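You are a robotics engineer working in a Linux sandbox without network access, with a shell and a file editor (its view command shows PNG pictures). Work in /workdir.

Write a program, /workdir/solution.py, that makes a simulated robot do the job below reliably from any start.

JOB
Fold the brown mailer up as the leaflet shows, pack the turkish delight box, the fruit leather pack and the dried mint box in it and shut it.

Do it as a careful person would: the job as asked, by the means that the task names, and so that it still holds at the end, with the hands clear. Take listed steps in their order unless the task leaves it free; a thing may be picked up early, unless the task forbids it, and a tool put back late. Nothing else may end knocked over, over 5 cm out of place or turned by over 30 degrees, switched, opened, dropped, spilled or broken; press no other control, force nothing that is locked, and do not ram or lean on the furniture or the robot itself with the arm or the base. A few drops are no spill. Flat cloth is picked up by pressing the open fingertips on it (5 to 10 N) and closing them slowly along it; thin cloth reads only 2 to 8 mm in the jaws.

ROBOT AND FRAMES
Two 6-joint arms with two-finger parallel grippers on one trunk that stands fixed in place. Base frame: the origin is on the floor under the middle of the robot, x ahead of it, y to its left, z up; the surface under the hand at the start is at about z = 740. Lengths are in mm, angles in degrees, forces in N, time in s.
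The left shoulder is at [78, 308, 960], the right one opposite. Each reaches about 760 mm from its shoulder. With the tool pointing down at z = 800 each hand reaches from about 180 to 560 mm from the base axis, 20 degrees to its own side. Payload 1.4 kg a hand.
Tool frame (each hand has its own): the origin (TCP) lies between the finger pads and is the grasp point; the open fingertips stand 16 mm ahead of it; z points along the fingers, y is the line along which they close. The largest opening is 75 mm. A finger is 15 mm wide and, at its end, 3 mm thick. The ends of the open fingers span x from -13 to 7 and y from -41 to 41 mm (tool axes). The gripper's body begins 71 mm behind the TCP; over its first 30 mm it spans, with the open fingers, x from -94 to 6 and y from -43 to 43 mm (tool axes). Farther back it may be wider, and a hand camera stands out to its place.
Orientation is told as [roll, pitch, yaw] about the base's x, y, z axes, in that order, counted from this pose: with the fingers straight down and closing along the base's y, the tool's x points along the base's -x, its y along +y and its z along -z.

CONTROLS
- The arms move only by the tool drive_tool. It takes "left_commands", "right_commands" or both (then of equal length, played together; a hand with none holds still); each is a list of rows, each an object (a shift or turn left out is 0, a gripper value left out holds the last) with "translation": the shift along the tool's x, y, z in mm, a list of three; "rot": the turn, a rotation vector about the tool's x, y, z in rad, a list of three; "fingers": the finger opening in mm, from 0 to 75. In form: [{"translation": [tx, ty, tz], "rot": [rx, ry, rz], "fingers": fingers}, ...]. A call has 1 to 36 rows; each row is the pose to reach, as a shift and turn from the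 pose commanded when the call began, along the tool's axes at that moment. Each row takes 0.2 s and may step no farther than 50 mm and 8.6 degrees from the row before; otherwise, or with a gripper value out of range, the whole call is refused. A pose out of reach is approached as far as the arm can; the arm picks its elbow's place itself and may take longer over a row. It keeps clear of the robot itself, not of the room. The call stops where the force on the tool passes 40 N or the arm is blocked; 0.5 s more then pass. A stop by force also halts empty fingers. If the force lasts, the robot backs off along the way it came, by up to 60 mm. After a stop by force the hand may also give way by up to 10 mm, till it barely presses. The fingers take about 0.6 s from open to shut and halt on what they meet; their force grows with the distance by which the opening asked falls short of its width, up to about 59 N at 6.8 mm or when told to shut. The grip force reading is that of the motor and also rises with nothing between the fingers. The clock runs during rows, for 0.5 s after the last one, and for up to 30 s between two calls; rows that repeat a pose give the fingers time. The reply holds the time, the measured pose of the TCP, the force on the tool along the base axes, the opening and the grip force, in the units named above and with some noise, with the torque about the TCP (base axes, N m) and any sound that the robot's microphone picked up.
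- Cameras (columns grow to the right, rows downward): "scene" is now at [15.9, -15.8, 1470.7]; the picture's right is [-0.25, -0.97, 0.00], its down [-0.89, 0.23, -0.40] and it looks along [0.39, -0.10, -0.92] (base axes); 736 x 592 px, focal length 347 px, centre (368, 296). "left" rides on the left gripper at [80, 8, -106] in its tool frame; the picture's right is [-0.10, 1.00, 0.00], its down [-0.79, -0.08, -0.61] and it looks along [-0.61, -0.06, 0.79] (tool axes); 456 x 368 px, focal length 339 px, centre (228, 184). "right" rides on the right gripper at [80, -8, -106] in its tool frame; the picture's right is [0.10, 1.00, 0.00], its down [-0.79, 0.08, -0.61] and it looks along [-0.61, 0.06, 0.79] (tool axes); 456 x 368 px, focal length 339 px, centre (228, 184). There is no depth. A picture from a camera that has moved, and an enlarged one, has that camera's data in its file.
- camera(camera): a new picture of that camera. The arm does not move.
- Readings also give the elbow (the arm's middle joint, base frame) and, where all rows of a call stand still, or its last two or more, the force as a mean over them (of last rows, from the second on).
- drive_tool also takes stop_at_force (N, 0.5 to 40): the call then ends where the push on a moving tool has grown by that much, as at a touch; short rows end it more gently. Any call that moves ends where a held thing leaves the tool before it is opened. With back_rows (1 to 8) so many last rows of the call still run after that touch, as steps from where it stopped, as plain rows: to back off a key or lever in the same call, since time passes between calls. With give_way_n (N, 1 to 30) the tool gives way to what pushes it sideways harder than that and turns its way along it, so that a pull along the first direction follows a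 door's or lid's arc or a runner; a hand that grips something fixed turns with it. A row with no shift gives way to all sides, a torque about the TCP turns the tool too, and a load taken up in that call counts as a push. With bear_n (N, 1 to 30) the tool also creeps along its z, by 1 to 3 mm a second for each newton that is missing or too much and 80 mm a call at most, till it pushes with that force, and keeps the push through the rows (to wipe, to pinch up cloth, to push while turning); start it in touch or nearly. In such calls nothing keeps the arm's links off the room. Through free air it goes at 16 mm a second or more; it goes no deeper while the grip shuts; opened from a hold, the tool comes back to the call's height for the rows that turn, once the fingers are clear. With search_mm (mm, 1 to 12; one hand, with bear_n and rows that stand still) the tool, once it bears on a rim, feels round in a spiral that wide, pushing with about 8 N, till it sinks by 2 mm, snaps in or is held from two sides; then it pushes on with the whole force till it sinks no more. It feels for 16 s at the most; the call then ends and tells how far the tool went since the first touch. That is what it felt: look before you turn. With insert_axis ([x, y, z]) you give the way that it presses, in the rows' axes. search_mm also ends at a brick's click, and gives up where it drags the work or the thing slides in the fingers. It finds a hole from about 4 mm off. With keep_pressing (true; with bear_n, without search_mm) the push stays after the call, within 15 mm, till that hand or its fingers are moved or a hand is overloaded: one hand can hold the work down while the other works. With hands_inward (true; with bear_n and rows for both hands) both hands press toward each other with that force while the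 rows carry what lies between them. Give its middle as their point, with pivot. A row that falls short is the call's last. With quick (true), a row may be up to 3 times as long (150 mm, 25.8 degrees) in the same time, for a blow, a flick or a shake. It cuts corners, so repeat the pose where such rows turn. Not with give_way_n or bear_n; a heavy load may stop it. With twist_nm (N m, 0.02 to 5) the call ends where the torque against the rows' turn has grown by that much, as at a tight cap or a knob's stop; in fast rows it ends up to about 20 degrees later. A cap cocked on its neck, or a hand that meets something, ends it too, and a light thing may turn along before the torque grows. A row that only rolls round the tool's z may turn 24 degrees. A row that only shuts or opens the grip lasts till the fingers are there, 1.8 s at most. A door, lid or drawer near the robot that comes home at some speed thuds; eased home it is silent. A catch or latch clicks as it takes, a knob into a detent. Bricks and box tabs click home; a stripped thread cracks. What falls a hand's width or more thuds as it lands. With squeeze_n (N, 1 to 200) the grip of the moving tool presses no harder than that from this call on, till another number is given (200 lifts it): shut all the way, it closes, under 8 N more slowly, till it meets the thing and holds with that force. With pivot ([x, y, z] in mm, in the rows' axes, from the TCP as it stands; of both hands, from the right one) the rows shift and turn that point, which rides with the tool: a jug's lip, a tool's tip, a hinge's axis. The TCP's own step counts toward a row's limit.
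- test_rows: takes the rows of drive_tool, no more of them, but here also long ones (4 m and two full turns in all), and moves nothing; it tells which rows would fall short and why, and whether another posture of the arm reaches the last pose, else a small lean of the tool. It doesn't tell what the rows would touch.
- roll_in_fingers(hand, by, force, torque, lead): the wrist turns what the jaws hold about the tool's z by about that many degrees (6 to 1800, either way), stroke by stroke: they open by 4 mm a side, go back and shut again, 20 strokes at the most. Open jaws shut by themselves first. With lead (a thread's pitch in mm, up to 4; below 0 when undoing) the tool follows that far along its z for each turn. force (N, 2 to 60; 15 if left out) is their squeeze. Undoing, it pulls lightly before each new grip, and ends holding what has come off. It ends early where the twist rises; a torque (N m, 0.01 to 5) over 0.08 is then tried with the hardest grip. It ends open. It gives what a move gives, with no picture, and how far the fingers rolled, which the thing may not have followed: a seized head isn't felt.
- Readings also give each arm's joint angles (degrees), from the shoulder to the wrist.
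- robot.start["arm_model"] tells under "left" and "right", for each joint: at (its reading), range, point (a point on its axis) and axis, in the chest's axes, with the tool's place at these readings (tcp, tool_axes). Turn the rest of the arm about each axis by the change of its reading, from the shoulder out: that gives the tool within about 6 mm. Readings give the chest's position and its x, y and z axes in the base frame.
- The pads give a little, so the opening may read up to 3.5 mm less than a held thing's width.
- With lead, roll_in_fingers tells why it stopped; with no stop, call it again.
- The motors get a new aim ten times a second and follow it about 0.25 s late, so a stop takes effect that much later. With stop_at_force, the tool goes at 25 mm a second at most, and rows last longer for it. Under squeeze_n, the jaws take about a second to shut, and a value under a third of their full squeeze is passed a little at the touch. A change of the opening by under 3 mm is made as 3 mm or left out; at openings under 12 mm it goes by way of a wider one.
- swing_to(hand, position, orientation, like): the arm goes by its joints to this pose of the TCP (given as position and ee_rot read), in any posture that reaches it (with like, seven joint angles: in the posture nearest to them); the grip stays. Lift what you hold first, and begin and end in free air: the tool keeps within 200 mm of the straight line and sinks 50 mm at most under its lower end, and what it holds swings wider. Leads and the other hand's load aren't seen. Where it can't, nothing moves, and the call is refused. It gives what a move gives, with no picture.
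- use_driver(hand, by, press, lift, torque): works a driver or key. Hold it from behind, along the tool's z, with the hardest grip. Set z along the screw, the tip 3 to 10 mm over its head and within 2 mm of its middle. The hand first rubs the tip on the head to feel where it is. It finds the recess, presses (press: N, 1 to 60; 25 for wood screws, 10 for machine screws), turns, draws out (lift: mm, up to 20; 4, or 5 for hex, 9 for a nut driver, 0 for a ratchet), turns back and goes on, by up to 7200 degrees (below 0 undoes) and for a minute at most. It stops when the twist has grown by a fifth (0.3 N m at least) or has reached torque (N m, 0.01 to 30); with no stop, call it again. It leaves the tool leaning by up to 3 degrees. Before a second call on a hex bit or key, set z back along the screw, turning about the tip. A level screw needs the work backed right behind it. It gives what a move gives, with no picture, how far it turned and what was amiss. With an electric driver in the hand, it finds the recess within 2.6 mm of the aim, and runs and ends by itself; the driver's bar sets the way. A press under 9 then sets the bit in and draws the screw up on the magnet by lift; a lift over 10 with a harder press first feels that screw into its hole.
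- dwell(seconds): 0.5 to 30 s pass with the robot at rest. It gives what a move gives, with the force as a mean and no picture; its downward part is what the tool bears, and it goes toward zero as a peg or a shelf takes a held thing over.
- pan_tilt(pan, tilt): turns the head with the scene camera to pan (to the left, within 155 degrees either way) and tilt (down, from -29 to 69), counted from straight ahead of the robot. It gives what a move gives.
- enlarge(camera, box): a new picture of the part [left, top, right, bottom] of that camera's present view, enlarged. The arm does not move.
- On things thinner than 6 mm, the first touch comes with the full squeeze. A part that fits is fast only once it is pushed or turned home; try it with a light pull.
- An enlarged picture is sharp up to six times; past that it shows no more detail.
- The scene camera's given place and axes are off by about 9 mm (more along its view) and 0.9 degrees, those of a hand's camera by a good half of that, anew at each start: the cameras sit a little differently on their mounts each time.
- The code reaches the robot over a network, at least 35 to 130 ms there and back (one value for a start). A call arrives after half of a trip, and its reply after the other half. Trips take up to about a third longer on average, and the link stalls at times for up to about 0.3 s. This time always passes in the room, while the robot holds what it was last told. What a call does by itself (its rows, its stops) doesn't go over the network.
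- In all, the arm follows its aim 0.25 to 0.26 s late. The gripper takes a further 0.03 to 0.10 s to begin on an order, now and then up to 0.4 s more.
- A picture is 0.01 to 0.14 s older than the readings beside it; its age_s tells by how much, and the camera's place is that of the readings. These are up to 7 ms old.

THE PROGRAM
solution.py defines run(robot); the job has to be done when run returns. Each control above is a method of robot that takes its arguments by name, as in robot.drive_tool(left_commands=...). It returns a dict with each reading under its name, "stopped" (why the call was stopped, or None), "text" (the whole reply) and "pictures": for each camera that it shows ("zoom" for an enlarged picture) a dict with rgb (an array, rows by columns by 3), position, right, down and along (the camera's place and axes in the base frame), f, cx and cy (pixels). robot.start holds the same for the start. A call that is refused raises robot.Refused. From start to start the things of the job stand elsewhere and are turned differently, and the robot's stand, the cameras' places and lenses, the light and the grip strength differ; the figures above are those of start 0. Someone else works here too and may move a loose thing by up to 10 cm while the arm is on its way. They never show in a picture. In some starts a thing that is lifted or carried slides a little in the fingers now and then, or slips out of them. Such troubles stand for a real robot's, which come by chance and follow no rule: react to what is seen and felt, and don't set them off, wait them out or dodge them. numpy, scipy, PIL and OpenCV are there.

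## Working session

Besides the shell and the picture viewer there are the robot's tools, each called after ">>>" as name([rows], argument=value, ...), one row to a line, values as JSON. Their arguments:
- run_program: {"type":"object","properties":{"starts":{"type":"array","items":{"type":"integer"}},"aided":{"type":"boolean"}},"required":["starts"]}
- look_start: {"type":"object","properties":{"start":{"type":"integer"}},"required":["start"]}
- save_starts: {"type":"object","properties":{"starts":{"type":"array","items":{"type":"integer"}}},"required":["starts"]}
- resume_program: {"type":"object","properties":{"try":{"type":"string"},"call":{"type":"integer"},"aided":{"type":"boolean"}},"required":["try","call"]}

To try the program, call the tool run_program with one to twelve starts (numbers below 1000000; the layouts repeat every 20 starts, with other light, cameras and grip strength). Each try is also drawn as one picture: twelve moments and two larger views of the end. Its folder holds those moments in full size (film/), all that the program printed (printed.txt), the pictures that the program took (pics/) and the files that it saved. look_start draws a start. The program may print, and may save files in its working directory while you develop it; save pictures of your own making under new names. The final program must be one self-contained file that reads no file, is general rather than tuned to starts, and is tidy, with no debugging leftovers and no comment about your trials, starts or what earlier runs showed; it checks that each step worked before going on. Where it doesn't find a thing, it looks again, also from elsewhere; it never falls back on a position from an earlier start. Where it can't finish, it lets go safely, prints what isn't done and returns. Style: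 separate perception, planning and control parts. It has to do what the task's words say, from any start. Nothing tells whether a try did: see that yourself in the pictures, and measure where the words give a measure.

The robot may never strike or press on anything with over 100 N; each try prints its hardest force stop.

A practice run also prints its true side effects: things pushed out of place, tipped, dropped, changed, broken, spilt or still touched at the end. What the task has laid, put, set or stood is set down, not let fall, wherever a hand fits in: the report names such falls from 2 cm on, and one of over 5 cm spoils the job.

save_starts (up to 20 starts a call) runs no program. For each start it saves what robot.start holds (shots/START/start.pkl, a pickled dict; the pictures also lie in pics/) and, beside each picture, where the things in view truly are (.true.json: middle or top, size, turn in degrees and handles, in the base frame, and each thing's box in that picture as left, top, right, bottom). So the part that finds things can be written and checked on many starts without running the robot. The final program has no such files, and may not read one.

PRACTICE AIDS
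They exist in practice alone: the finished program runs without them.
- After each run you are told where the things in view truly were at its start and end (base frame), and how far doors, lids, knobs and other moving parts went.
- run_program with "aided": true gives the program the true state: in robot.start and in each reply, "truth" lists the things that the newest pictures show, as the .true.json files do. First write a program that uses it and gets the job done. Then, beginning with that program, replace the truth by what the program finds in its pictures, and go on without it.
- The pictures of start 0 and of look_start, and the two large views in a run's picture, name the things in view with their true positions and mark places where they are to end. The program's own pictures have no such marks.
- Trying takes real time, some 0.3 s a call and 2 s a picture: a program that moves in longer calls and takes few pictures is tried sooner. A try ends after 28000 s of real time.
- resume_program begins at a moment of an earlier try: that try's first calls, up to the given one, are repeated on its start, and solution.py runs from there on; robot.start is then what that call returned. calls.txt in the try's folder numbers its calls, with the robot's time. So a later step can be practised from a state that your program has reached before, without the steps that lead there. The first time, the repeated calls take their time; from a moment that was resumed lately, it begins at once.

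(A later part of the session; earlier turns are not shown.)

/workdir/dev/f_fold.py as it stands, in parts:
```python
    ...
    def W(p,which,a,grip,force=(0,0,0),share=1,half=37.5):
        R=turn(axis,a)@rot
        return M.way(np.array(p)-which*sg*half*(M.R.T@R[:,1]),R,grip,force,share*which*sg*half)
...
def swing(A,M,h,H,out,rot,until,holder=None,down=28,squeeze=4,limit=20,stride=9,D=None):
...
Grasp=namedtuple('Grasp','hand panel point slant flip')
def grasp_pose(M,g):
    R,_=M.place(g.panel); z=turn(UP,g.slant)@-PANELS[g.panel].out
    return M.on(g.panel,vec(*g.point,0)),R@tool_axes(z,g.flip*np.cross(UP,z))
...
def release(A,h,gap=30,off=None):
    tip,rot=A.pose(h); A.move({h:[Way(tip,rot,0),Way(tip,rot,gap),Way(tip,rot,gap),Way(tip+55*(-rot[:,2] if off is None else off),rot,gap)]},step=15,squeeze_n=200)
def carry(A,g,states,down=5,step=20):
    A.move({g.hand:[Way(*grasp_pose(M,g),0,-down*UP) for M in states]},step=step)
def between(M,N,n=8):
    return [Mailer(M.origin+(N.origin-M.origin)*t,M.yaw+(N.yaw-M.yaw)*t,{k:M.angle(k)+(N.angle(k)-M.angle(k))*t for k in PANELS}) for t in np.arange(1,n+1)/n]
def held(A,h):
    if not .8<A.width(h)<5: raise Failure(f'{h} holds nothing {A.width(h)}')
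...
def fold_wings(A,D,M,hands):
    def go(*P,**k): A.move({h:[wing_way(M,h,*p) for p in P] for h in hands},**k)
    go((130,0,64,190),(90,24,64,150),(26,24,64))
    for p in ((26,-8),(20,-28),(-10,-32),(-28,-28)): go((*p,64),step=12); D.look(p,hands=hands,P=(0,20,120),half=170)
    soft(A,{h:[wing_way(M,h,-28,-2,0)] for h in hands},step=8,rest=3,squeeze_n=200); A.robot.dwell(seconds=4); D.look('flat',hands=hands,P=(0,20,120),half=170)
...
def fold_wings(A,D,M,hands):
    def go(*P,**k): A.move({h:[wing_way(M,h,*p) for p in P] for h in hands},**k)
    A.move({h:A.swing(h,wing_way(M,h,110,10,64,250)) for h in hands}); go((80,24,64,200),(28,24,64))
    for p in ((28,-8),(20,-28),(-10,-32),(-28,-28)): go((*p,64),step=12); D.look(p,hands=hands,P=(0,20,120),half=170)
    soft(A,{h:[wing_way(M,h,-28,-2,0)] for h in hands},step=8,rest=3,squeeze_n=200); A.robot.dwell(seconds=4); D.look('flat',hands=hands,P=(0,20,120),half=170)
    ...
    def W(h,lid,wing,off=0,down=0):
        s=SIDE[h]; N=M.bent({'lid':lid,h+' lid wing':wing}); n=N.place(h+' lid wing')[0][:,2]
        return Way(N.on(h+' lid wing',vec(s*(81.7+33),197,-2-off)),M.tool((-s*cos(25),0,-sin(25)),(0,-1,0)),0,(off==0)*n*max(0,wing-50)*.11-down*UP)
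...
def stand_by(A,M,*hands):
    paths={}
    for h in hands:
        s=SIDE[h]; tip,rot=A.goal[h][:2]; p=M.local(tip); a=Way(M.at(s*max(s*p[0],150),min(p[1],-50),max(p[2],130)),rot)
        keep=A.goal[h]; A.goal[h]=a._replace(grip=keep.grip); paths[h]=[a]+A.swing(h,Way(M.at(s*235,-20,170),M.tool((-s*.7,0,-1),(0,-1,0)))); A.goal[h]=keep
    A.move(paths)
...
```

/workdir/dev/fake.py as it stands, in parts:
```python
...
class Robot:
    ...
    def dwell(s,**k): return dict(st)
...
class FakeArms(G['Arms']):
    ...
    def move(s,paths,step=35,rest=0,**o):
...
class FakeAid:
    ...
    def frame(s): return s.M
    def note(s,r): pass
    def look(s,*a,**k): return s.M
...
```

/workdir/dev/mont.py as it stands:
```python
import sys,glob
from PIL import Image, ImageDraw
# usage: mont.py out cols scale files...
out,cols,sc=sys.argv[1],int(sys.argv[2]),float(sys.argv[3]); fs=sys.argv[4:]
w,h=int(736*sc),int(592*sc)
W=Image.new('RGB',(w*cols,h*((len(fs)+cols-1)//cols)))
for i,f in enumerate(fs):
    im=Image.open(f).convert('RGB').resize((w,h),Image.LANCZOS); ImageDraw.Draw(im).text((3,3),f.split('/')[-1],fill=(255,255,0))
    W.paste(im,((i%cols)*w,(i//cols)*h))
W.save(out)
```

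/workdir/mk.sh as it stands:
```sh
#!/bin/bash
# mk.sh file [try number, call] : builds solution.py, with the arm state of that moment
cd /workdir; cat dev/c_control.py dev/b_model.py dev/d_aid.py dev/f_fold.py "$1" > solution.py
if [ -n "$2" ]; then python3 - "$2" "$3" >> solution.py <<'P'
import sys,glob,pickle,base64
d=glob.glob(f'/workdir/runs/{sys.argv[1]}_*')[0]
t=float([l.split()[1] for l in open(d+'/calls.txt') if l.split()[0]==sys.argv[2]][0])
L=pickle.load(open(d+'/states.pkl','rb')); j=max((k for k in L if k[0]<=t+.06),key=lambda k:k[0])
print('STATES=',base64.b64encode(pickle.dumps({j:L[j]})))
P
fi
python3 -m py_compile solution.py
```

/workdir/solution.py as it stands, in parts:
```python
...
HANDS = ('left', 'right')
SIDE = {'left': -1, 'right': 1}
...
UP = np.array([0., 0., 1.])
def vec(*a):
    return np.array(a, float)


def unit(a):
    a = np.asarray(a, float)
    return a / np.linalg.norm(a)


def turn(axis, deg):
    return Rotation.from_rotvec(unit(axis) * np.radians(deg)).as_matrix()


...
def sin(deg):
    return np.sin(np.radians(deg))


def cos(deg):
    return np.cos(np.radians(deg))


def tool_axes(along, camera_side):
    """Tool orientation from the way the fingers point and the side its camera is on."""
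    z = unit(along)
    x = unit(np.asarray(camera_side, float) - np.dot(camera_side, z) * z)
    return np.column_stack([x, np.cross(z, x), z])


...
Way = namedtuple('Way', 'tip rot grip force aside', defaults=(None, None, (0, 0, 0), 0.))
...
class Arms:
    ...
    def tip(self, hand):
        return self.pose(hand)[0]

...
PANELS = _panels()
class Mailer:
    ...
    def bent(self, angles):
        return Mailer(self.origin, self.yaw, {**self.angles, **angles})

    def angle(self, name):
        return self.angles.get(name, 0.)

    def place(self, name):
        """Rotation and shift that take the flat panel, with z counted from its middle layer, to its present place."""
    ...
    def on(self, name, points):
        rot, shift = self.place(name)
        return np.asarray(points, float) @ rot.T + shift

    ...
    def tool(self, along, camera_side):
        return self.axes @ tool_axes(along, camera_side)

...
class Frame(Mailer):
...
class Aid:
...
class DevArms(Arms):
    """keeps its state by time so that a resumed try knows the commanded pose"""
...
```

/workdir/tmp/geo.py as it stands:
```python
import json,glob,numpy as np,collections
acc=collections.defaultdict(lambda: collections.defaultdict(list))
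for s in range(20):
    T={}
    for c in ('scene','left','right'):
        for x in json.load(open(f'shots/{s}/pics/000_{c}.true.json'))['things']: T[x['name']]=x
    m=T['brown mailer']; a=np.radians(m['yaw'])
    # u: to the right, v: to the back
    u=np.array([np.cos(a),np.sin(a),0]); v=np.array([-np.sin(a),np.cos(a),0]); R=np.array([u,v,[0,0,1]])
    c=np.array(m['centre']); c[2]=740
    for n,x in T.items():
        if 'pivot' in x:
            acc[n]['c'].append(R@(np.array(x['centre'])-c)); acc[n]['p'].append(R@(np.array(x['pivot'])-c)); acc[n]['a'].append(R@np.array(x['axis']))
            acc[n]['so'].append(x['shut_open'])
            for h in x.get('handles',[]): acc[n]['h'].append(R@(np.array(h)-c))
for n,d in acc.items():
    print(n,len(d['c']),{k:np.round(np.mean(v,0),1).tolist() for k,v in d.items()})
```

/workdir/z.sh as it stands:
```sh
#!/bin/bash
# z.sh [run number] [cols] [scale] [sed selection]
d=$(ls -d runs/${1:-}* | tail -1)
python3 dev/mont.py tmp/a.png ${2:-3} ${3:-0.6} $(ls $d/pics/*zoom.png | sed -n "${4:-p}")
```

```bash
cd /workdir && python3 -c "
import json
d=json.load(open('shots/7/pics/000_scene.true.json')) if __import__('os').path.exists('shots/7/pics/000_scene.true.json') else None
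import glob
print(glob.glob('shots/7/*'),glob.glob('shots/7/pics/*'))
for t in d['things']: print(t)
" | cut -c1-420; cat dev/geo.py dev/shape.py
```

```text
['shots/7/start.pkl', 'shots/7/pics'] ['shots/7/pics/000_scene.png', 'shots/7/pics/000_left.json', 'shots/7/pics/000_left.png', 'shots/7/pics/000_scene.json', 'shots/7/pics/000_scene.true.json', 'shots/7/pics/000_right.true.json', 'shots/7/pics/000_right.png', 'shots/7/pics/000_left.true.json', 'shots/7/pics/000_right.json']
{'name': 'brown mailer', 'centre': [322.0, -32.0, 741.0], 'size': [186.0, 113.0, 3.0], 'yaw': -76.0, 'tilt': 0, 'foot_top_z': [740.0, 743.0], 'box': [366, 312, 456, 367]}
{'name': 'turkish delight box', 'centre': [512.0, 265.0, 751.0], 'size': [100.0, 52.0, 22.0], 'yaw': 23.0, 'tilt': 0, 'foot_top_z': [740.0, 762.0], 'box': [286, 229, 314, 269]}
{'name': 'brown mailer inside', 'top': [326.0, -31.0, 743.0], 'size': [142.0, 86.0], 'yaw': -76.0}
{'name': 'fruit leather pack', 'centre': [563.0, 176.0, 749.0], 'size': [85.0, 48.0, 18.0], 'yaw': 8.0, 'tilt': 0, 'foot_top_z': [740.0, 758.0], 'box': [328, 222, 349, 253]}
{'name': 'dried mint box', 'centre': [366.0, 329.0, 749.0], 'size': [70.0, 45.0, 18.0], 'yaw': 113.0, 'tilt': 0, 'foot_top_z': [740.0, 758.0], 'box': [241, 283, 275, 309]}
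{'name': 'brown mailer right outer wall', 'centre': [352.0, -155.0, 741.0], 'moves': 'turns', 'axis': [-0.97, -0.24, 0.0], 'pivot': [345.0, -123.0, 741.0], 'now': -0.0, 'shut_open': [90.0, 0.0], 'box': [447, 310, 486, 360]}
{'name': 'brown mailer front wall', 'centre': [236.0, -53.0, 741.0], 'moves': 'turns', 'axis': [-0.24, 0.97, 0.0], 'pivot': [268.0, -46.0, 741.0], 'now': 0.0, 'shut_open': [90.0, 0.0], 'box': [371, 359, 461, 396]}
{'name': 'brown mailer back wall', 'centre': [409.0, -11.0, 741.0], 'moves': 'turns', 'axis': [0.24, -0.97, 0.0], 'pivot': [377.0, -19.0, 741.0], 'now': -0.0, 'shut_open': [90.0, 0.0], 'box': [365, 287, 445, 318]}
{'name': 'brown mailer right front ear', 'centre': [265.0, -165.0, 741.0], 'handles': [[273.0, -183.0, 741.0]], 'moves': 'turns', 'axis': [-0.97, -0.24, 0.0], 'pivot': [257.0, -141.0, 741.0], 'now': -0.0, 'shut_open': [90.0, 0.0], 'box': [455, 359, 484, 389]}
{'name': 'brown mailer right back ear', 'centre': [435.0, -123.0, 741.0], 'handles': [[436.0, -143.0, 741.0]], 'moves': 'turns', 'axis': [-0.97, -0.24, 0.0], 'pivot': [431.0, -98.0, 741.0], 'now': 0.0, 'shut_open': [90.0, 0.0], 'box': [440, 288, 465, 311]}
{'name': 'brown mailer right wall top', 'centre': [361.0, -189.0, 741.0], 'moves': 'turns', 'axis': [-0.97, -0.24, 0.0], 'pivot': [360.0, -186.0, 741.0], 'now': 0.0, 'shut_open': [90.0, 0.0], 'box': [477, 321, 489, 356]}
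{'name': 'brown mailer right inner wall', 'centre': [369.0, -224.0, 741.0], 'handles': [[375.0, -247.0, 741.0]], 'moves': 'turns', 'axis': [-0.97, -0.24, 0.0], 'pivot': [362.0, -193.0, 741.0], 'now': 0.0, 'shut_open': [90.0, 0.0], 'box': [480, 310, 516, 356]}
{'name': 'brown mailer left outer wall', 'centre': [293.0, 90.0, 741.0], 'moves': 'turns', 'axis': [0.97, 0.24, 0.0], 'pivot': [300.0, 58.0, 741.0], 'now': -0.0, 'shut_open': [90.0, 0.0], 'box': [337, 317, 370, 369]}
{'name': 'brown mailer left inner wall', 'centre': [276.0, 159.0, 741.0], 'handles': [[270.0, 183.0, 741.0]], 'moves': 'turns', 'axis': [0.97, 0.24, 0.0], 'pivot': [283.0, 128.0, 741.0], 'now': 0.0, 'shut_open': [90.0, 0.0], 'box': [305, 321, 337, 369]}
{'name': 'brown mailer left front ear', 'centre': [210.0, 59.0, 741.0], 'handles': [[209.0, 79.0, 741.0]], 'moves': 'turns', 'axis': [0.97, 0.24, 0.0], 'pivot': [214.0, 34.0, 741.0], 'now': -0.0, 'shut_open': [90.0, 0.0], 'box': [348, 367, 374, 394]}
{'name': 'brown mailer left back ear', 'centre': [380.0, 100.0, 741.0], 'handles': [[372.0, 118.0, 741.0]], 'moves': 'turns', 'axis': [0.97, 0.24, 0.0], 'pivot': [388.0, 76.0, 741.0], 'now': 0.0, 'shut_open': [90.0, 0.0], 'box': [344, 293, 367, 318]}
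"""offline feasibility: joint margins and clearances of a tool pose against table, plate and the mailer's panels"""
exec(open('/workdir/dev/shape.py').read()); exec(open('/workdir/dev/b_model.py').read())
import cv2
np.set_printoptions(precision=1, suppress=True, linewidth=200)
def _fill(p,d=5):
    o=p.outline[:,:2]; lo,hi=o.min(0),o.max(0); G=np.stack(np.meshgrid(np.arange(lo[0],hi[0],d),np.arange(lo[1],hi[1],d)),-1).reshape(-1,2)
    G=[g for g in G if cv2.pointPolygonTest(o.astype(np.float32),(float(g[0]),float(g[1])),False)>0]
    for a,b in zip(o,np.roll(o,-1,0)): G+=list(np.linspace(a,b,int(np.linalg.norm(b-a)/3)+2))
    return np.c_[np.array(G),np.zeros(len(G))]
FILL={n:_fill(p) for n,p in PANELS.items()}
def check(hand,tip,rot,grip=0,M=None,skip=(),P=None):
    m=joint_margin(hand,tip,rot)
    if m<=-90: return dict(joint=m,table=-99,plate=-99,card=-99,what='')
    P=parts(hand,tip,rot,grip); Q=np.vstack([v for k,v in P.items() if k!='fore']); B=np.vstack([v for k,v in P.items() if k!='fing'])
    out=dict(joint=m,table=B[:,2].min()-740,plate=np.hypot(np.maximum(Q[:,0]-150,0),np.maximum(abs(Q[:,2]-885)-15,0)).min(),card=99,what='')
    if M is not None:
        t=cKDTree(Q); tb=cKDTree(B)
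        for n in PANELS:
            d=(tb if n in skip else t).query(M.on(n,FILL[n]),distance_upper_bound=out['card']+2)[0].min()-1.5
            if d<out['card']: out['card'],out['what']=d,n
    return out
def worst(L):
    o={k:round(min(c[k] for c in L)) for k in ('joint','table','plate','card')}; o['what']=min(L,key=lambda c:c['card'])['what']; return o
def pinch_pose(M,name,point,slant,flip):
    """tool in the panel's plane, pointing at the hinge, turned by slant about the panel's normal"""
    R,_=M.place(name); z=turn(UP,slant)@-PANELS[name].out
    return M.on(name,vec(*point,0)),R@tool_axes(z,flip*np.cross(UP,z))
import warnings; warnings.simplefilter('ignore')
def scan(hand,name,point,slant,flip,M0,A,other=None,extra=lambda a:{}):
    s=''
    for a in A:
        M=M0.bent({name:a,**extra(a)}); tip,rot=pinch_pose(M,name,point,slant,flip); s+=flag(hand,tip,rot,0,M,(name,),other)
    return s
def flag(hand,tip,rot,grip,M,skip=(),other=None):
    q=inverse(hand,tip,rot)
    if q is None or np.isnan(q).any(): return 'R'
    m=np.minimum(q-JOINT_RANGE[:,0],JOINT_RANGE[:,1]-q)
    if m.min()<=5: return str(m.argmin()+1)
    r=check(hand,tip,rot,grip,M,skip); c='t' if r['table']<=12 else 'p' if r['plate']<=20 else 'c' if r['card']<=4 else '#'
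    if c=='#' and other is not None:
        g=gap(parts(hand,tip,rot,grip),other)
        if g[0]-(20 if 'fore' in g or 'j4' in g else 0)<25: c='a'
    return c
exec(open('/workdir/dev/c_control.py').read())
from scipy.spatial import cKDTree
def _box(x0,x1,y0,y1,z0,z1,d=8):
    g=[np.linspace(a,b,max(2,int((b-a)/d)+1)) for a,b in ((x0,x1),(y0,y1),(z0,z1))]
    P=np.stack(np.meshgrid(*g,indexing='ij'),-1).reshape(-1,3)
    k=(P[:,0]==x0)|(P[:,0]==x1)|(P[:,1]==y0)|(P[:,1]==y1)|(P[:,2]==z0)|(P[:,2]==z1)
    return P[k]
def _cyl(a,b,r,d=9):
    L=np.linalg.norm(b-a); e=(b-a)/L; p=unit(np.cross(e,[.3,.5,.81])); q=np.cross(e,p); out=[]
    for t in np.linspace(0,L,int(L/d)+2):
        for rr in ((r,r*.6,r*.2) if t in (0,L) else (r,)):
            an=np.linspace(0,2*np.pi,max(3,int(2*np.pi*rr/d)),endpoint=False)
            out.append(a+t*e+rr*(np.outer(np.cos(an),p)+np.outer(np.sin(an),q)))
    return np.vstack(out)
def fingers(grip=0):
    out=[]
    for z in np.r_[np.arange(16,-20,-3),np.arange(-20,-72,-6)]:
        d=16-z; x0=np.interp(d,[0,10,30,87],[-5,-11,-28,-84]); th=np.interp(d,[0,40,87],[3,13,38])
        for x in np.linspace(x0,6,max(3,int((6-x0)/5))):
            for s in (-1,1):
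                out+=[(x,s*(grip/2+th),z)]+([(x,s*grip/2,z)] if grip else [])
        for y in np.linspace(0,th,max(2,int(th/5)+1))[:-1]:
            for s in (-1,1): out+=[(x0,s*(grip/2+y),z),(6,s*(grip/2+y),z)]
    return np.array(out)
PLATE=_box(-94,6,-43,43,-92,-71); CYL=_cyl(vec(-44,0,-92),vec(-44,0,-195),29)
def parts(hand,tip,rot,grip=0):
    s=SIDE[hand]; q=inverse(hand,tip,rot); tcp=tip-rot@TIP; T=lambda P: tcp+P@rot.T
    out,across=vec(cos(s*q[0]),sin(s*q[0]),0),vec(-sin(s*q[0]),cos(s*q[0]),0)
    link=lambda d: sin(d)*out+cos(d)*UP
    elbow=shoulder(hand)+20*out+UPPER_ARM*link(q[1]); pitch=elbow+FOREARM*link(q[1]+q[2]-ELBOW_BEND); last=link(q[1]+q[2]+q[3]); wrist=pitch+WRIST_LINK*last; x0=np.cross(across,last)
    cy=-8*s
    return {'fing':T(fingers(grip)),'plate':T(PLATE),'cyl':T(CYL),'cam':T(np.vstack([_box(72,98,cy-13,cy+13,-128,-102),_cyl(vec(-15,cy,-130),vec(80,cy,-118),6)])),
      'j5':_cyl(wrist-25*x0,wrist-80*x0,31),'j4':_cyl(pitch-35*across,pitch+35*across,33),'fore':_cyl(pitch,elbow,32,14)}
def gap(a,b):
    best=(1e9,)
    for n,P in a.items():
        t=cKDTree(P)
        for m,Q in b.items():
            d=t.query(Q,distance_upper_bound=min(best[0],200))[0].min()
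            if d<best[0]: best=(d,n,m)
    return best
```

```bash
cd /workdir && python3 -c "
import json,glob
seen={}
for f in sorted(glob.glob('shots/*/pics/*.true.json')):
    for t in json.load(open(f))['things']:
        if t['name'] not in seen: seen[t['name']]=t
for n,t in seen.items():
    if 'wall' not in n and 'ear' not in n: print(t)
" | cut -c1-330; ls runs | head -20; ls runs/002*/pics | head -20; cat runs/070*/printed.txt | tail -20 | cut -c1-200
```

```text
{'name': 'brown mailer', 'centre': [317.0, -238.0, 741.0], 'size': [186.0, 113.0, 3.0], 'yaw': -83.0, 'tilt': 0, 'foot_top_z': [740.0, 743.0]}
{'name': 'turkish delight box', 'centre': [453.0, 137.0, 751.0], 'size': [100.0, 52.0, 22.0], 'yaw': -158.0, 'tilt': 0, 'foot_top_z': [740.0, 762.0]}
{'name': 'brown mailer inside', 'top': [321.0, -238.0, 743.0], 'size': [142.0, 86.0], 'yaw': -83.0}
{'name': 'fruit leather pack', 'centre': [398.0, -13.0, 749.0], 'size': [85.0, 48.0, 18.0], 'yaw': 68.0, 'tilt': 0, 'foot_top_z': [740.0, 758.0]}
{'name': 'dried mint box', 'centre': [286.0, 123.0, 749.0], 'size': [70.0, 45.0, 18.0], 'yaw': -118.0, 'tilt': 0, 'foot_top_z': [740.0, 758.0]}
{'name': 'brown mailer lid', 'centre': [492.0, -218.0, 741.0], 'moves': 'turns', 'axis': [0.12, -0.99, 0.0], 'pivot': [438.0, -224.0, 741.0], 'now': -0.0, 'shut_open': [90.0, 0.0]}
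{'name': 'brown mailer right lid wing', 'centre': [315.0, -320.0, 741.0], 'handles': [[302.0, -343.0, 741.0]], 'moves': 'turns', 'axis': [-0.59, 0.8, 0.0], 'pivot': [333.0, -304.0, 741.0], 'now': 0.0, 'shut_open': [90.0, 0.0]}
{'name': 'brown mailer left lid wing', 'centre': [441.0, -206.0, 741.0], 'handles': [[460.0, -187.0, 741.0]], 'moves': 'turns', 'axis': [0.93, -0.37, 0.0], 'pivot': [430.0, -227.0, 741.0], 'now': 0.0, 'shut_open': [90.0, 0.0]}
{'name': 'brown mailer tuck flap', 'centre': [484.0, -61.0, 741.0], 'handles': [[504.0, -53.0, 741.0]], 'moves': 'turns', 'axis': [0.38, -0.92, 0.0], 'pivot': [458.0, -72.0, 741.0], 'now': -0.0, 'shut_open': [90.0, 0.0], 'box': [21, 158, 119, 231]}
002_start2
003_start7
004_start7
005_start7
006_start7
007_start7
008_start7
009_start7
010_start7
011_start7
012_start7
013_start7
014_start7
015_start7
016_start7
017_start7
018_start7
019_start7
020_start7
021_start7
000_left.json
000_left.png
000_right.json
000_right.png
000_scene.json
000_scene.png
002_scene.json
002_scene.png
003_zoom.json
003_zoom.png
004_zoom.json
004_zoom.png
005_zoom.json
005_zoom.png
006_zoom.json
006_zoom.png
007_zoom.json
007_zoom.png
008_zoom.json
008_zoom.png
[[28, 26, 16]] liw=91 llw=172 low=90 lwt=88 lid=3 rbe=90 riw=95 rlw=54 row=90 rwt=84 tuck=104 | [372.0, 1.0, 741.0] -85.0 0 |
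[[8, 36, 10]] liw=91 llw=172 low=90 lwt=88 lid=3 rbe=90 riw=95 rlw=83 row=90 rwt=84 tuck=104 | [372.0, 1.0, 741.0] -85.0 0 |
[[-12, 36, 6]] liw=91 llw=172 low=90 lwt=88 lid=3 rbe=90 riw=95 rlw=106 row=90 rwt=84 tuck=104 | [372.0, 2.0, 741.0] -85.0 0 |
[[-28, 26, 4]] liw=91 llw=172 low=90 lwt=88 lid=3 rbe=90 riw=95 rlw=135 row=90 rwt=84 tuck=104 | [371.0, 3.0, 741.0] -86.0 0 |
[flat] liw=91 llw=172 low=90 lwt=88 lid=2 rbe=90 riw=96 rlw=172 row=90 rwt=84 tuck=104 | [368.0, 4.0, 741.0] -88.0 0 |
5.1
[tilted] liw=91 llw=172 low=90 lwt=88 lid=49 rbe=90 riw=96 rlw=172 row=90 rwt=84 tuck=103 | [368.0, 4.0, 741.0] -89.0 0 |
[free] liw=91 llw=104 low=90 lwt=88 lid=18 rbe=90 riw=96 rlw=103 row=90 rwt=84 tuck=103 | [368.0, 4.0, 741.0] -89.0 0 |
[close] liw=91 llw=104 low=90 lwt=88 lid=18 rbe=90 riw=96 rlw=103 row=90 rwt=84 tuck=103 | [368.0, 4.0, 741.0] -89.0 0 |
[over] B=90 liw=91 llw=104 lwt=88 lid=18 rbe=90 riw=96 rlw=103 row=90 rwt=84 tuck=103 | [368.0, 4.0, 741.0] -89.0 0 | l:[ -4.6  19.4 176.1] e[ 0.4 -5.2 -2.3] w59.4 F[-0.2  0.8  1.7]
[on] B=90 F=91 liw=91 llw=104 lwt=88 lid=18 rbe=90 rlw=103 row=90 rwt=84 tuck=104 | [368.0, 4.0, 741.0] -89.0 0 | l:[ -4.3  11.4 147. ] e[ 0.7 -1.4  1.6] w50.5 F[0.2 0.  0.2]
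[48] B=91 F=91 liw=91 llw=103 low=90 lwt=88 lid=50 riw=96 rlw=103 rwt=84 tuck=115 | [368.0, 4.0, 741.0] -89.0 0 | l:[ -2.4 -20.7 111.4] e[ 2.6 -2.6 -0.6] w41.9 F[-0.4  0.1 -2.7]
[56] B=91 F=91 liw=91 llw=103 low=90 lwt=88 lid=58 riw=96 rlw=103 rwt=84 tuck=115 | [368.0, 4.0, 741.0] -89.0 0 | l:[ -1.9 -25.8 101.2] e[ 3.1 -2.1  0. ] w42.1 F[-0.5  0.3 -3. ]
[61] B=91 F=91 liw=91 llw=103 low=90 lwt=88 lid=62 riw=96 rlw=103 rwt=84 tuck=115 | [368.0, 4.0, 741.0] -89.0 0 | l:[ -1.9 -28.4  94.8] e[ 3.1 -1.9  0.7] w41.9 F[-0.4  0.4 -3.2]
[66] B=91 F=91 liw=91 llw=103 low=90 lwt=88 lid=69 riw=96 rlw=103 rwt=84 tuck=114 | [368.0, 4.0, 741.0] -89.0 0 | l:[ -1.5 -31.6  85.3] e[ 3.5 -3.  -1.4] w42.1 F[-0.3  0.5 -3.8]
[flap off] B=91 F=90 liw=91 llw=103 low=90 lwt=88 lid=72 riw=96 rlw=103 rwt=84 tuck=104 | [368.0, 4.0, 741.0] -89.0 0 | l:[ -4.  -37.7  88.5] e[ 1.   4.  -2.3] w59.1 F[-0.3 -1.  -1.4]
[(80, 4)] B=91 F=90 liw=91 llw=103 low=90 lwt=88 lid=83 riw=96 rlw=103 rwt=84 tuck=103 | [368.0, 4.0, 741.0] -89.0 0 | l:[ -3.9 -41.1  78. ] e[ 1.1  5.3 -2.9] w59.1 F[-0.5 -1.4 -1.5]
[(90, 5)] B=91 F=90 liw=91 llw=103 low=90 lwt=88 lid=92 riw=96 rlw=103 rwt=84 tuck=103 | [368.0, 4.0, 741.0] -89.0 0 | l:[ -2.5 -42.9  67.6] e[ 2.5  4.9 -0.4] w59.1 F[-0.4 -1.3 -3.3]
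[(90, 12)] B=91 F=90 liw=91 llw=103 low=90 lwt=88 lid=92 riw=96 rlw=103 rwt=84 tuck=103 | [368.0, 4.0, 741.0] -89.0 0 | l:[ -3.5 -43.1  66.1] e[ 1.5  4.7 -1.9] w58.9 F[-0.4 -1.4 -9.5]
[end] F=90 liw=91 llw=103 lwt=88 lid=66 rbe=90 riw=96 rlw=103 row=90 rwt=84 tuck=105 | [368.0, 4.0, 741.0] -89.0 0 | l:[ -3.7 -48.3 148.9] e[ 1.3 -0.5  0.9] w58.9 F[ 0.4  0.2 -1. ]
```

```bash
cd /workdir && python3 dev/mont.py tmp/a.png 3 0.6 $(ls runs/002*/pics/*zoom.png | head -9); ls runs/002*/pics/*zoom.png | wc -l; ls runs/003*/pics
```

```text
9
000_left.json
000_left.png
000_right.json
000_right.png
000_scene.json
000_scene.png
003_zoom.json
003_zoom.png
006_zoom.json
006_zoom.png
008_zoom.json
008_zoom.png
010_zoom.json
010_zoom.png
013_zoom.json
013_zoom.png
015_zoom.json
015_zoom.png
```

View /workdir/tmp/a.png

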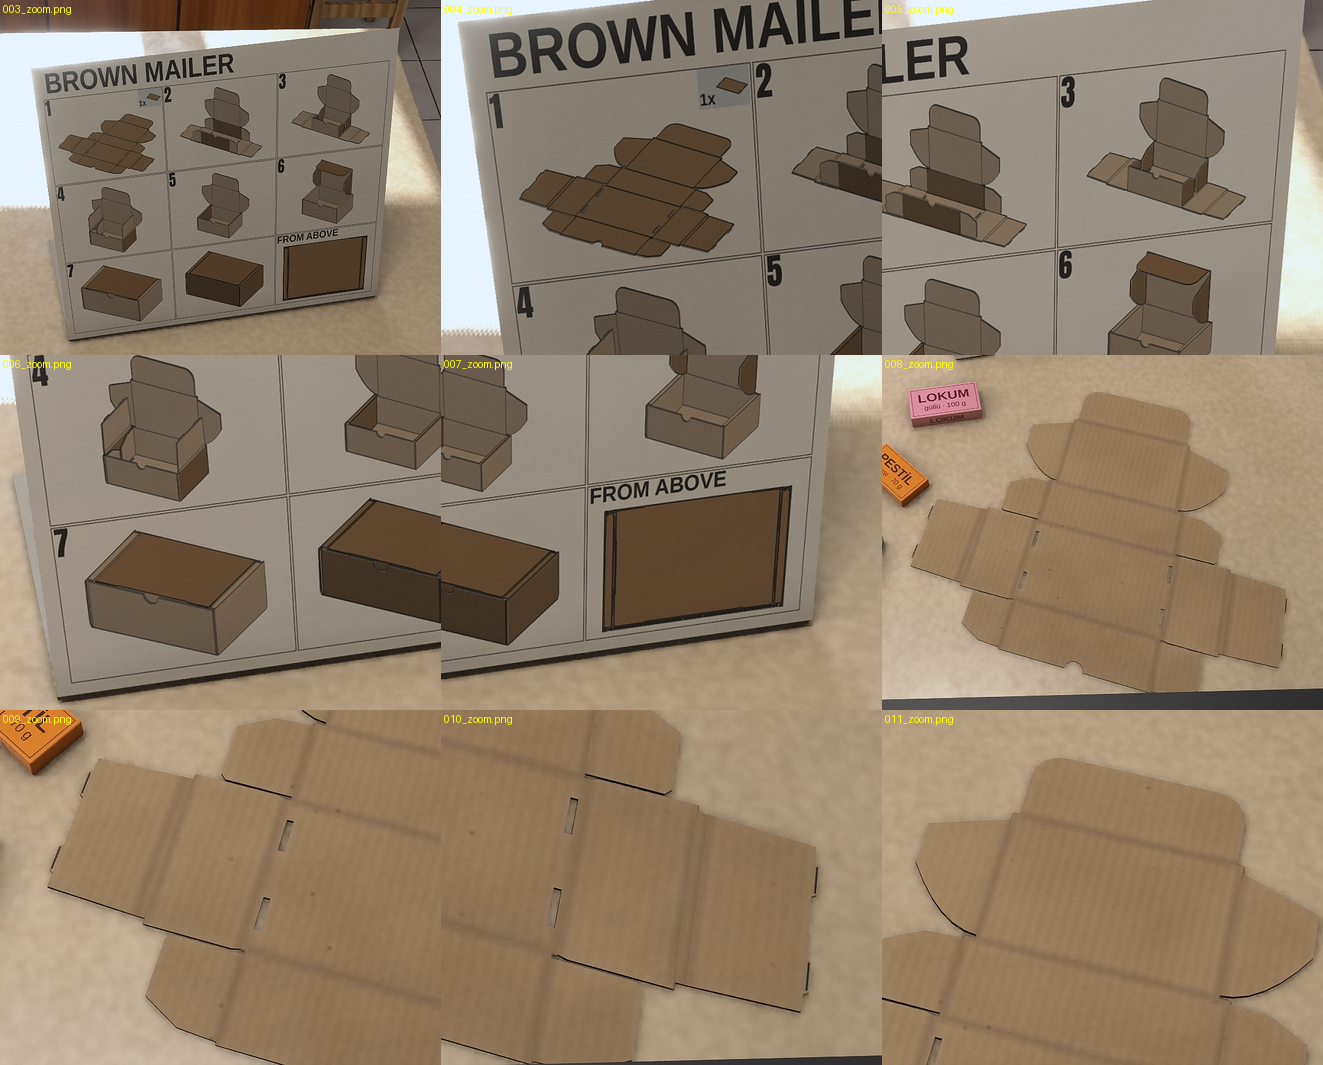

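```bash
cd /workdir && cat >> dev/f_fold.py <<'E'
def crease_flap(A,D,M,h='left',lid=-35,to=116):
    s=SIDE[h]; g=Grasp(h,'tuck flap',(s*30,270),-s*38,s); tip,rot=grasp_pose(M,g); out=M.place(g.panel)[0]@PANELS[g.panel].out
    A.move({h:A.swing(h,Way(tip+55*out-20*rot[:,2],rot,50))},squeeze_n=200); miss=A.goal[h].tip-A.tip(h)
    A.move({h:[Way(tip+miss,rot,50),Way(tip+miss,rot,0)]},step=15,rest=2); held(A,h)
    S=lambda a: M.bent({'tuck flap':a,'lid':lid*min(1,a/110)}); W=lambda a: Way(*grasp_pose(S(a),g),0,-(2+6*min(1,a/110))*UP)
    A.move({h:[W(a) for a in np.linspace(15,to,8)]},step=20); A.robot.dwell(seconds=5); D.look('held',hands=[h],P=(0,60,120),half=150)
    N=M.bent({'tuck flap':64,'lid':14}); carry(A,g,between(S(to),M.bent({'tuck flap':70,'lid':-5}),5)+[N],2); A.robot.dwell(seconds=3); D.look('back',hands=[h],P=(0,60,120),half=150)
    carry(A,g,[M.bent({'tuck flap':64,'lid':2})],1); release(A,h,30)
def corner_way(M,h,lid,flap,dl=28,df=38,lift=0,wider=0,f=0,u=5,side=20):
    s=SIDE[h]; N=M.bent({'lid':lid,'tuck flap':flap})
    a,b=N.on('lid',vec(s*u,231.8-dl,-1.5)),N.on('tuck flap',vec(s*u,231.8+df,-1.5)); out=M.axes[:,0]*s
    z=unit(np.cross(M.axes[:,0],a-b)); z*=-np.sign(z[2])
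    return Way((a+b)/2-lift*z,tool_axes(cos(side)*z-sin(side)*out,out),min(75,np.linalg.norm(a-b)+wider),-f*UP)
def close_lid(A,D,M,h='left'):
    L=lambda t: D.look(t,hands=[h],P=(0,20,100),half=170); W=lambda *a,**k: corner_way(M,h,*a,**k); t=M.angle('lid'); b=M.angle('tuck flap'); s=SIDE[h]
    A.move({h:A.swing(h,W(t,b,lift=70,wider=12),W(t,b,lift=35,wider=12))}); L('over')
    A.move({h:[W(t,b,wider=4)]},step=12); L('on')
    for p,f in (((t+8,b+12),3),((t+16,b+28),4),((46,113),4)): A.move({h:[W(*p,f=f)]},step=10); L(p)
    for a in (56,61,66): A.move({h:[W(a,113,f=4)]},step=8); L(a)
    def P(a,back,grip,f,up=0):
        R=turn(M.axes[:,0],back)@M.tool((-s*sin(20),0,-cos(20)),(s,0,0)); y=R[:,1]*np.sign(R[:,1]@M.axes[:,1])
        return Way(M.bent({'lid':a}).on('lid',vec(s*5,231.8-28,-1.5))-grip/2*y+up*UP,R,grip,-f*UP)
    A.move({h:[P(67,28,48,4),P(70,5,58,4)]},step=8); L('flap off')
    for a,f in ((80,5),(90,6),(90,12)): A.move({h:[P(a,0,60,f)]},step=6,rest=2); L((a,f))
    A.robot.dwell(seconds=4); A.move({h:[P(90,0,60,3),P(90,0,60,0,10),P(90,0,60,0,25),P(90,0,60,0,80)]},step=6); L('end')
E
cat runs/071*/printed.txt | cut -c1-200 | head; cat > dev/x.py <<'E'
def run(robot):
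    A=DevArms(robot); D=Aid(robot,A); D.note(robot.camera(camera='scene')); M=D.frame().bent({'back wall':90,'lid':0,'front wall':90})
    D.show=lambda n: 'lid' in n or 'tuck' in n
    K={'back wall':90,'front wall':90}
    an=Grasp('right','front wall',(48,-100),40,-1); G=Frame(380,0,-90,M.angles)
    carry(A,an,between(M,G,3),8); M=D.look('moved',hands=[]).bent({**K,'lid':0})
    crease_flap(A,D,M); release(A,'right'); stand_by(A,M,*HANDS); M=D.look('flap',hands=[],P=(0,60,120),half=150).bent(K)
    fold_wings(A,D,M.bent({'left lid wing':0,'right lid wing':0})); stand_by(A,M,*HANDS); M=D.look('wings',hands=[],P=(0,60,120),half=150).bent(K)
    close_lid(A,D,M); stand_by(A,M,'left'); robot.dwell(seconds=10); D.look('final')
E
./mk.sh dev/x.py 064 377 && python3 dev/fake.py 380 0 -90 "{'front wall':89,'back wall':90,'lid':18,'tuck flap':63}"; grep -n "def run" -A8 runs/071*/solution.py | cut -c1-220
```

```text
state 645.9 646.0 0.4
[moved] lid=4 rlw=1 | [378.0, 1.0, 741.0] -89.0 0 | l:[-212.3  -88.8  220. ] e[-0.5 -2.4 -0. ] w69.9 F[ 0.3  0.4 -0.2] r:[ 49.1 -54.4  42.9] e[ 0.9 -7.1 -2.1] w2.7 F[ 0.   0.4 -6.6]
[held] llw=1 lid=-60 tuck=140 | [378.0, 1.0, 741.0] -89.0 0 | l:[-28.8 114.6 126.2] e[ 1.2  0.5 -0.1] w2.2 F[ 0.9  0.2 -8. ]
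[back] llw=1 lid=15 rlw=1 tuck=64 | [378.0, 2.0, 741.0] -89.0 0 | l:[-27.4  -8.1 179. ] e[1.6 0.3 2.8] w2.2 F[-0.5 -0.9  0.6]
[flap] llw=1 lid=3 rlw=1 tuck=74 | [379.0, 1.0, 741.0] -89.0 0 |
[0.0, 0.0]
[bent] lid=-4 rlw=1 | [396.0, 41.0, 741.0] -95.0 0 |
[wings] llw=-1 lid=-4 rlw=1 tuck=72 | [396.0, 41.0, 741.0] -95.0 0 |
[near] llw=-2 lid=-4 rlw=1 tuck=72 | [401.0, 45.0, 741.0] -97.0 0 | l:[-117.1   40.4  140. ] e[-0.2 -1.1 -2.6] w0.0 F[-0.5 -0.3  0.9] r:[128.2  51.2 134.2] e[ 5.7  1.3 -8.4] w0.0 F[-4.7  1.9  1.4]
[in] llw=-1 lid=-5 rlw=-3 tuck=72 | [406.0, 46.0, 741.0] -95.0 0 | l:[-65.5  11.  146.9] e[6.6 5.  8.9] w0.0 F[ 2.8 -0.2 -1.4] r:[ 80.9   6.1 132.6] e[-2.9  0.1 -5.4] w0.0 F[-4.   1.3  0.1]
move 9 stand_by:786 left leans 2
move 12 fold_wings:723 PLATE 0 ('left', 'j4', 17)/18 left leans 9
move 13 fold_wings:724 PLATE 10 ('left', 'j4', 0)/12 left leans 12
move 14 fold_wings:725 left leans 8
move 21 fold_wings:723 PLATE 0 ('right', 'j4', 17)/18 right leans 9
move 22 fold_wings:724 PLATE 10 ('right', 'j4', 0)/12 right leans 12
move 23 fold_wings:725 right leans 8
move 36 close_lid:814 left leans 30
move 37 close_lid:815 left leans 21
move 38 close_lid:816 left leans 11
dry run done
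781:def run(robot):
782-    A=DevArms(robot); D=Aid(robot,A); D.note(robot.camera(camera='scene')); M=D.frame().bent({'back wall':90,'lid':3,'front wall':90})
783-    D.show=lambda n: 'lid' in n or 'tuck' in n
784-    an=Grasp('right','front wall',(48,-100),40,-1); G=Mailer(vec(388,0,740),-90,M.angles)
785-    carry(A,an,between(M,G,4),1); carry(A,an,[G],8); M=D.look('moved').bent({'back wall':90})
786-    crease_flap(A,D,M); release(A,'right',30); M=D.look('flap',hands=[],P=(0,20,120),half=170).bent({'back wall':90})
787-    crease_wings(A,D,M); M=D.look('wings',hands=[],P=(0,20,120),half=170).bent({'back wall':90})
788-    tuck_wings(A,D,M)
789-STATES= b'gASVZwUAAAAAAAB9lEdAhC8zMzMzM0dAccAAAAAAAEdAa4ZmZmZmZkdAjmpmZmZmZoeUR0ByYAAAAAAAR8BRoAAAAAAAR0CI3mZmZmZmh5SHlCh9lCiMBGxlZnSUjBZudW1weS5fY29yZS5tdWx0aWFycmF5lIwMX3JlY29uc3RydWN0lJOUjAVudW1weZSMB25kYXJyYXmUk5
```

```bash
cd /workdir && cat >> dev/f_fold.py <<'E'
def corner_way(M,h,lid,flap,dl=30,df=38,lift=0,wider=0,f=0,u=5,side=25,most=10):
    s=SIDE[h]; N=M.bent({'lid':lid,'tuck flap':flap}); n=N.place('lid')[0][:,2]
    a,b=N.on('lid',vec(s*u,231.8-dl,-1.5)),N.on('tuck flap',vec(s*u,231.8+df,-1.5)); out=M.axes[:,0]*s
    y=unit(a-b)
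    if y[2]<-sin(most): y=cos(most)*M.axes[:,1]-sin(most)*UP
    w=(a-b)@n/(y@n); z=unit(np.cross(M.axes[:,0],y)); z*=-np.sign(z[2])
    return Way(b+w/2*y-lift*z,tool_axes(cos(side)*z-sin(side)*out,out),min(75,w+wider),-f*UP)
E
./mk.sh dev/x.py 064 377 && python3 dev/fake.py 380 0 -90 "{'front wall':89,'back wall':90,'lid':18,'tuck flap':63}" | grep close;  python3 dev/fake.py 380 0 -90 "{'front wall':89,'back wall':90,'lid':2,'tuck flap':63}" | grep -v close
```

```text
move 36 close_lid:814 left leans 2
move 9 stand_by:786 left leans 2
dry run done
```

>>> resume_program(try="064_start7", call=377, aided=true)

```text
start 7: the program crashed; ended at 792 s after 87 calls; force stops 0; side effects: parcel flap is still touched; picture: runs/074_start7/film.png
truly, at the start (base frame, mm): brown mailer middle [322.0, -32.0, 741.0], turned -76.0 degrees; turkish delight box middle [512.0, 265.0, 751.0], turned 23.0 degrees; brown mailer inside top [326.0, -31.0, 743.0], turned -76.0 degrees; fruit leather pack middle [563.0, 176.0, 749.0], turned 8.0 degrees; dried mint box middle [366.0, 329.0, 749.0], turned 113.0 degrees; brown mailer right outer wall middle [352.0, -155.0, 741.0], turned to -0.0 degrees (shut 90.0, open 0.0); brown mailer front wall middle [236.0, -53.0, 741.0], turned to 0.0 degrees (shut 90.0, open 0.0); brown mailer back wall middle [409.0, -11.0, 741.0], turned to -0.0 degrees (shut 90.0, open 0.0); brown mailer right front ear middle [265.0, -165.0, 741.0], turned to -0.0 degrees (shut 90.0, open 0.0); brown mailer right back ear middle [435.0, -123.0, 741.0], turned to 0.0 degrees (shut 90.0, open 0.0); brown mailer right wall top middle [361.0, -189.0, 741.0], turned to 0.0 degrees (shut 90.0, open 0.0); brown mailer right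 inner wall middle [369.0, -224.0, 741.0], turned to 0.0 degrees (shut 90.0, open 0.0); brown mailer left outer wall middle [293.0, 90.0, 741.0], turned to -0.0 degrees (shut 90.0, open 0.0); brown mailer left inner wall middle [276.0, 159.0, 741.0], turned to 0.0 degrees (shut 90.0, open 0.0); brown mailer left front ear middle [210.0, 59.0, 741.0], turned to -0.0 degrees (shut 90.0, open 0.0); brown mailer left back ear middle [380.0, 100.0, 741.0], turned to 0.0 degrees (shut 90.0, open 0.0)
truly, at the end (base frame, mm): brown mailer middle [265.0, -14.0, 741.0], turned -52.0 degrees; turkish delight box middle [280.0, 1.0, 754.0], turned -55.0 degrees; brown mailer inside top [268.0, -12.0, 743.0], turned -52.0 degrees; fruit leather pack middle [277.0, 2.0, 774.0], turned -55.0 degrees; dried mint box middle [280.0, 0.0, 792.0], turned 124.0 degrees; brown mailer lid middle [305.0, 16.0, 861.0], turned to 5.5 degrees (shut 90.0, open 0.0); brown mailer tuck flap middle [277.0, -5.0, 913.0], turned to 88.9 degrees (shut 90.0, open 0.0); brown mailer left lid wing middle [231.0, 87.0, 860.0], turned to 38.6 degrees (shut 90.0, open 0.0); brown mailer back wall middle [309.0, 20.0, 774.0], turned to 90.7 degrees (shut 90.0, open 0.0); brown mailer left wall top middle [210.0, 57.0, 806.0], turned to 93.8 degrees (shut 90.0, open 0.0); brown mailer right lid wing middle [353.0, -72.0, 860.0], turned to 43.4 degrees (shut 90.0, open 0.0); brown mailer left inner wall middle [212.0, 54.0, 774.0], turned to 85.5 degrees (shut 90.0, open 0.0); brown mailer front wall middle [221.0, -49.0, 774.0], turned to 90.5 degrees (shut 90.0, open 0.0); brown mailer right wall top middle [321.0, -85.0, 806.0], turned to 92.5 degrees (shut 90.0, open 0.0); brown mailer left outer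 wall middle [208.0, 59.0, 774.0], turned to 89.6 degrees (shut 90.0, open 0.0); brown mailer right inner wall middle [319.0, -82.0, 774.0], turned to 86.8 degrees (shut 90.0, open 0.0)
truly, parts that move: brown mailer right outer wall turns from 90 (shut) to 0 (open) degrees: -0 at the start, -0 to 89.6 on the way, 89.6 at the end; brown mailer front wall turns from 90 (shut) to 0 (open) degrees: 0 at the start, 0 to 91.2 on the way, 90.5 at the end; brown mailer back wall turns from 90 (shut) to 0 (open) degrees: -0 at the start, -0 to 91.2 on the way, 90.7 at the end; brown mailer right front ear turns from 90 (shut) to 0 (open) degrees: -0 at the start, -0 to 89.5 on the way, 89.5 at the end; brown mailer right back ear turns from 90 (shut) to 0 (open) degrees: 0 at the start, 0 to 89.5 on the way, 89.5 at the end; brown mailer right wall top turns from 90 (shut) to 0 (open) degrees: 0 at the start, 0 to 93.6 on the way, 92.5 at the end; brown mailer right inner wall turns from 90 (shut) to 0 (open) degrees: 0 at the start, 0 to 95.5 on the way, 86.8 at the end; brown mailer left outer wall turns from 90 (shut) to 0 (open) degrees: -0 at the start, -0 to 89.6 on the way, 89.6 at the end
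 -1.  -1. ] w39.7 F[-0.3  0.1 -2.2]
[(16.9, 94.0)] llw=48 lid=16 rlw=43 tuck=104 | [310.0, 25.0, 741.0] -54.0 0 | l:[ -5.    9.7 154.5] e[ 0.  -0.5 -1.6] w42.9 F[-0.3 -0.2 -2.9]
[(46, 113)] llw=47 lid=24 rlw=40 tuck=136 | [310.0, 25.0, 742.0] -54.0 0 | l:[ -2.5   0.2 129.6] e[ 2.5 19.3 13.8] w40.5 F[ 1.2 -3.3 -9.1]
[56] llw=44 lid=24 rlw=38 tuck=147 | [310.0, 25.0, 743.0] -54.0 2 | l:[ -2.2   0.8 129.8] e[ 2.8 27.3 27.9] w41.0 F[  1.4  -4.3 -13.4]
[61] llw=41 lid=25 rlw=35 tuck=151 | [309.0, 25.0, 744.0] -54.0 3 | l:[ -1.8   1.1 130.4] e[ 2.6 29.5 35.9] w41.3 F[  1.9  -4.1 -15. ]
[66] llw=38 lid=26 rlw=33 tuck=156 | [309.0, 25.0, 745.0] -54.0 4 | l:[ -1.8   0.4 131.2] e[ 2.6 31.  44.2] w41.3 F[  2.1  -4.1 -16.4]
[flap off] llw=38 lid=20 rlw=43 tuck=118 | [293.0, 12.0, 741.0] -51.0 0 | l:[ -2.8   3.  107.3] e[ 4.2 30.5 13.8] w57.5 F[  1.   -6.7 -10.8]
[(80, 5)] llw=38 lid=21 rlw=43 tuck=118 | [288.0, 8.0, 741.0] -50.0 0 | l:[-3.1  5.2 95.9] e[ 4.5 31.3 13.7] w61.0 F[  2.4  -7.3 -14.9]
[(90, 6)] llw=38 lid=21 rlw=43 tuck=118 | [288.0, 8.0, 741.0] -50.0 0 | l:[-3.2  4.4 95.2] e[ 4.6 31.9 27.2] w61.0 F[  6.6  -6.1 -25.5]
[(90, 12)] llw=38 lid=22 rlw=43 tuck=118 | [288.0, 8.0, 741.0] -51.0 0 | l:[-7.1  4.2 89.8] e[ 0.1 31.8 21.8] w61.0 F[  5.8  -5.4 -29.4]
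!!! stopped in row 10 (left hand): the held thing left the tool; the commanded pose is now the measured one ["left joints allow a turn about the tool's z of: [120.0, -120.0]", 'stopped in row 10 (left hand): the held thing left the tool; the commanded pose is now the measured one']
Traceback (most recent call last):
  File "solution.py", line 839, in run
    close_lid(A,D,M); stand_by(A,M,'left'); robot.dwell(seconds=10); D.look('final')
    ~~~~~~~~~^^^^^^^
  File "solution.py", line 823, in close_lid
    A.robot.dwell(seconds=4); A.move({h:[P(90,0,60,3),P(90,0,60,0,10),P(90,0,60,0,25),P(90,0,60,0,80)]},step=6); L('end')
                              ~~~~~~^^^^^^^^^^^^^^^^^^^^^^^^^^^^^^^^^^^^^^^^^^^^^^^^^^^^^^^^^^^^^^^^^^^^^^^^^^^
  File "solution.py", line 223, in move
    self.after(ends)
    ~~~~~~~~~~^^^^^^
  File "solution.py", line 352, in after
    super().after(ends)
    ~~~~~~~~~~~~~^^^^^^
  File "solution.py", line 232, in after
    raise Failure('stopped')
<run_path>.Failure: stopped
```

```bash
cd /workdir && head -24 runs/074*/printed.txt | cut -c1-190; ./z.sh 074 4 0.45 '4,15p'
```

```text
state 645.9 646.0 0.4
[moved] lid=4 rlw=1 | [360.0, 1.0, 741.0] -87.0 0 |
[held] llw=1 lid=-32 tuck=115 | [361.0, 1.0, 741.0] -87.0 0 | l:[-30.5  80.6 162.6] e[-0.5 -0.4 -0.2] w1.9 F[ 1.   1.3 -8.4]
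[back] llw=1 lid=11 rlw=1 tuck=67 | [361.0, 1.0, 741.0] -87.0 0 | l:[-31.3  -8.4 183.3] e[-1.3  0.1  1.8] w1.9 F[ 1.8  2.1 -3.4]
[flap] llw=1 rlw=1 tuck=66 | [361.0, 2.0, 741.0] -87.0 0 |
[2.2, 1.9]
[pinched] lid=-1 tuck=66 | [360.0, 1.0, 742.0] -87.0 0 |
[bent] llw=88 lid=6 rlw=1 tuck=66 | [360.0, 1.0, 746.0] -86.0 4 |
[[28, 26, 16]] llw=49 rlw=1 tuck=66 | [360.0, 1.0, 742.0] -86.0 0 |
[[8, 36, 10]] llw=64 rlw=9 tuck=66 | [348.0, -7.0, 742.0] -78.0 1 |
[[-12, 36, 6]] llw=49 rlw=16 tuck=66 | [339.0, -15.0, 743.0] -71.0 1 |
[[-28, 26, 4]] llw=49 rlw=14 tuck=66 | [341.0, -12.0, 743.0] -73.0 1 |
[flat] llw=49 rlw=10 tuck=66 | [347.0, -6.0, 743.0] -77.0 1 |
0.0
[bent] llw=48 lid=4 rlw=97 tuck=66 | [351.0, -4.0, 745.0] -79.0 3 |
[[28, 26, 16]] llw=48 rlw=54 tuck=66 | [353.0, -3.0, 741.0] -80.0 0 |
[[8, 36, 10]] llw=48 rlw=84 tuck=66 | [351.0, 1.0, 741.0] -80.0 0 |
[[-12, 36, 6]] llw=48 lid=2 rlw=93 tuck=66 | [348.0, 15.0, 741.0] -77.0 0 |
[[-28, 26, 4]] llw=49 lid=1 rlw=96 tuck=66 | [348.0, 24.0, 741.0] -75.0 0 |
[flat] llw=49 lid=2 rlw=55 tuck=66 | [348.0, 25.0, 741.0] -75.0 0 |
0.0
[tilted] llw=48 lid=5 rlw=55 tuck=66 | [301.0, 26.0, 741.0] -62.0 0 |
[free] llw=48 lid=1 rlw=43 tuck=66 | [310.0, 25.0, 741.0] -54.0 0 |
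[wings] llw=48 lid=1 rlw=43 tuck=66 | [310.0, 25.0, 741.0] -54.0 0 |
```

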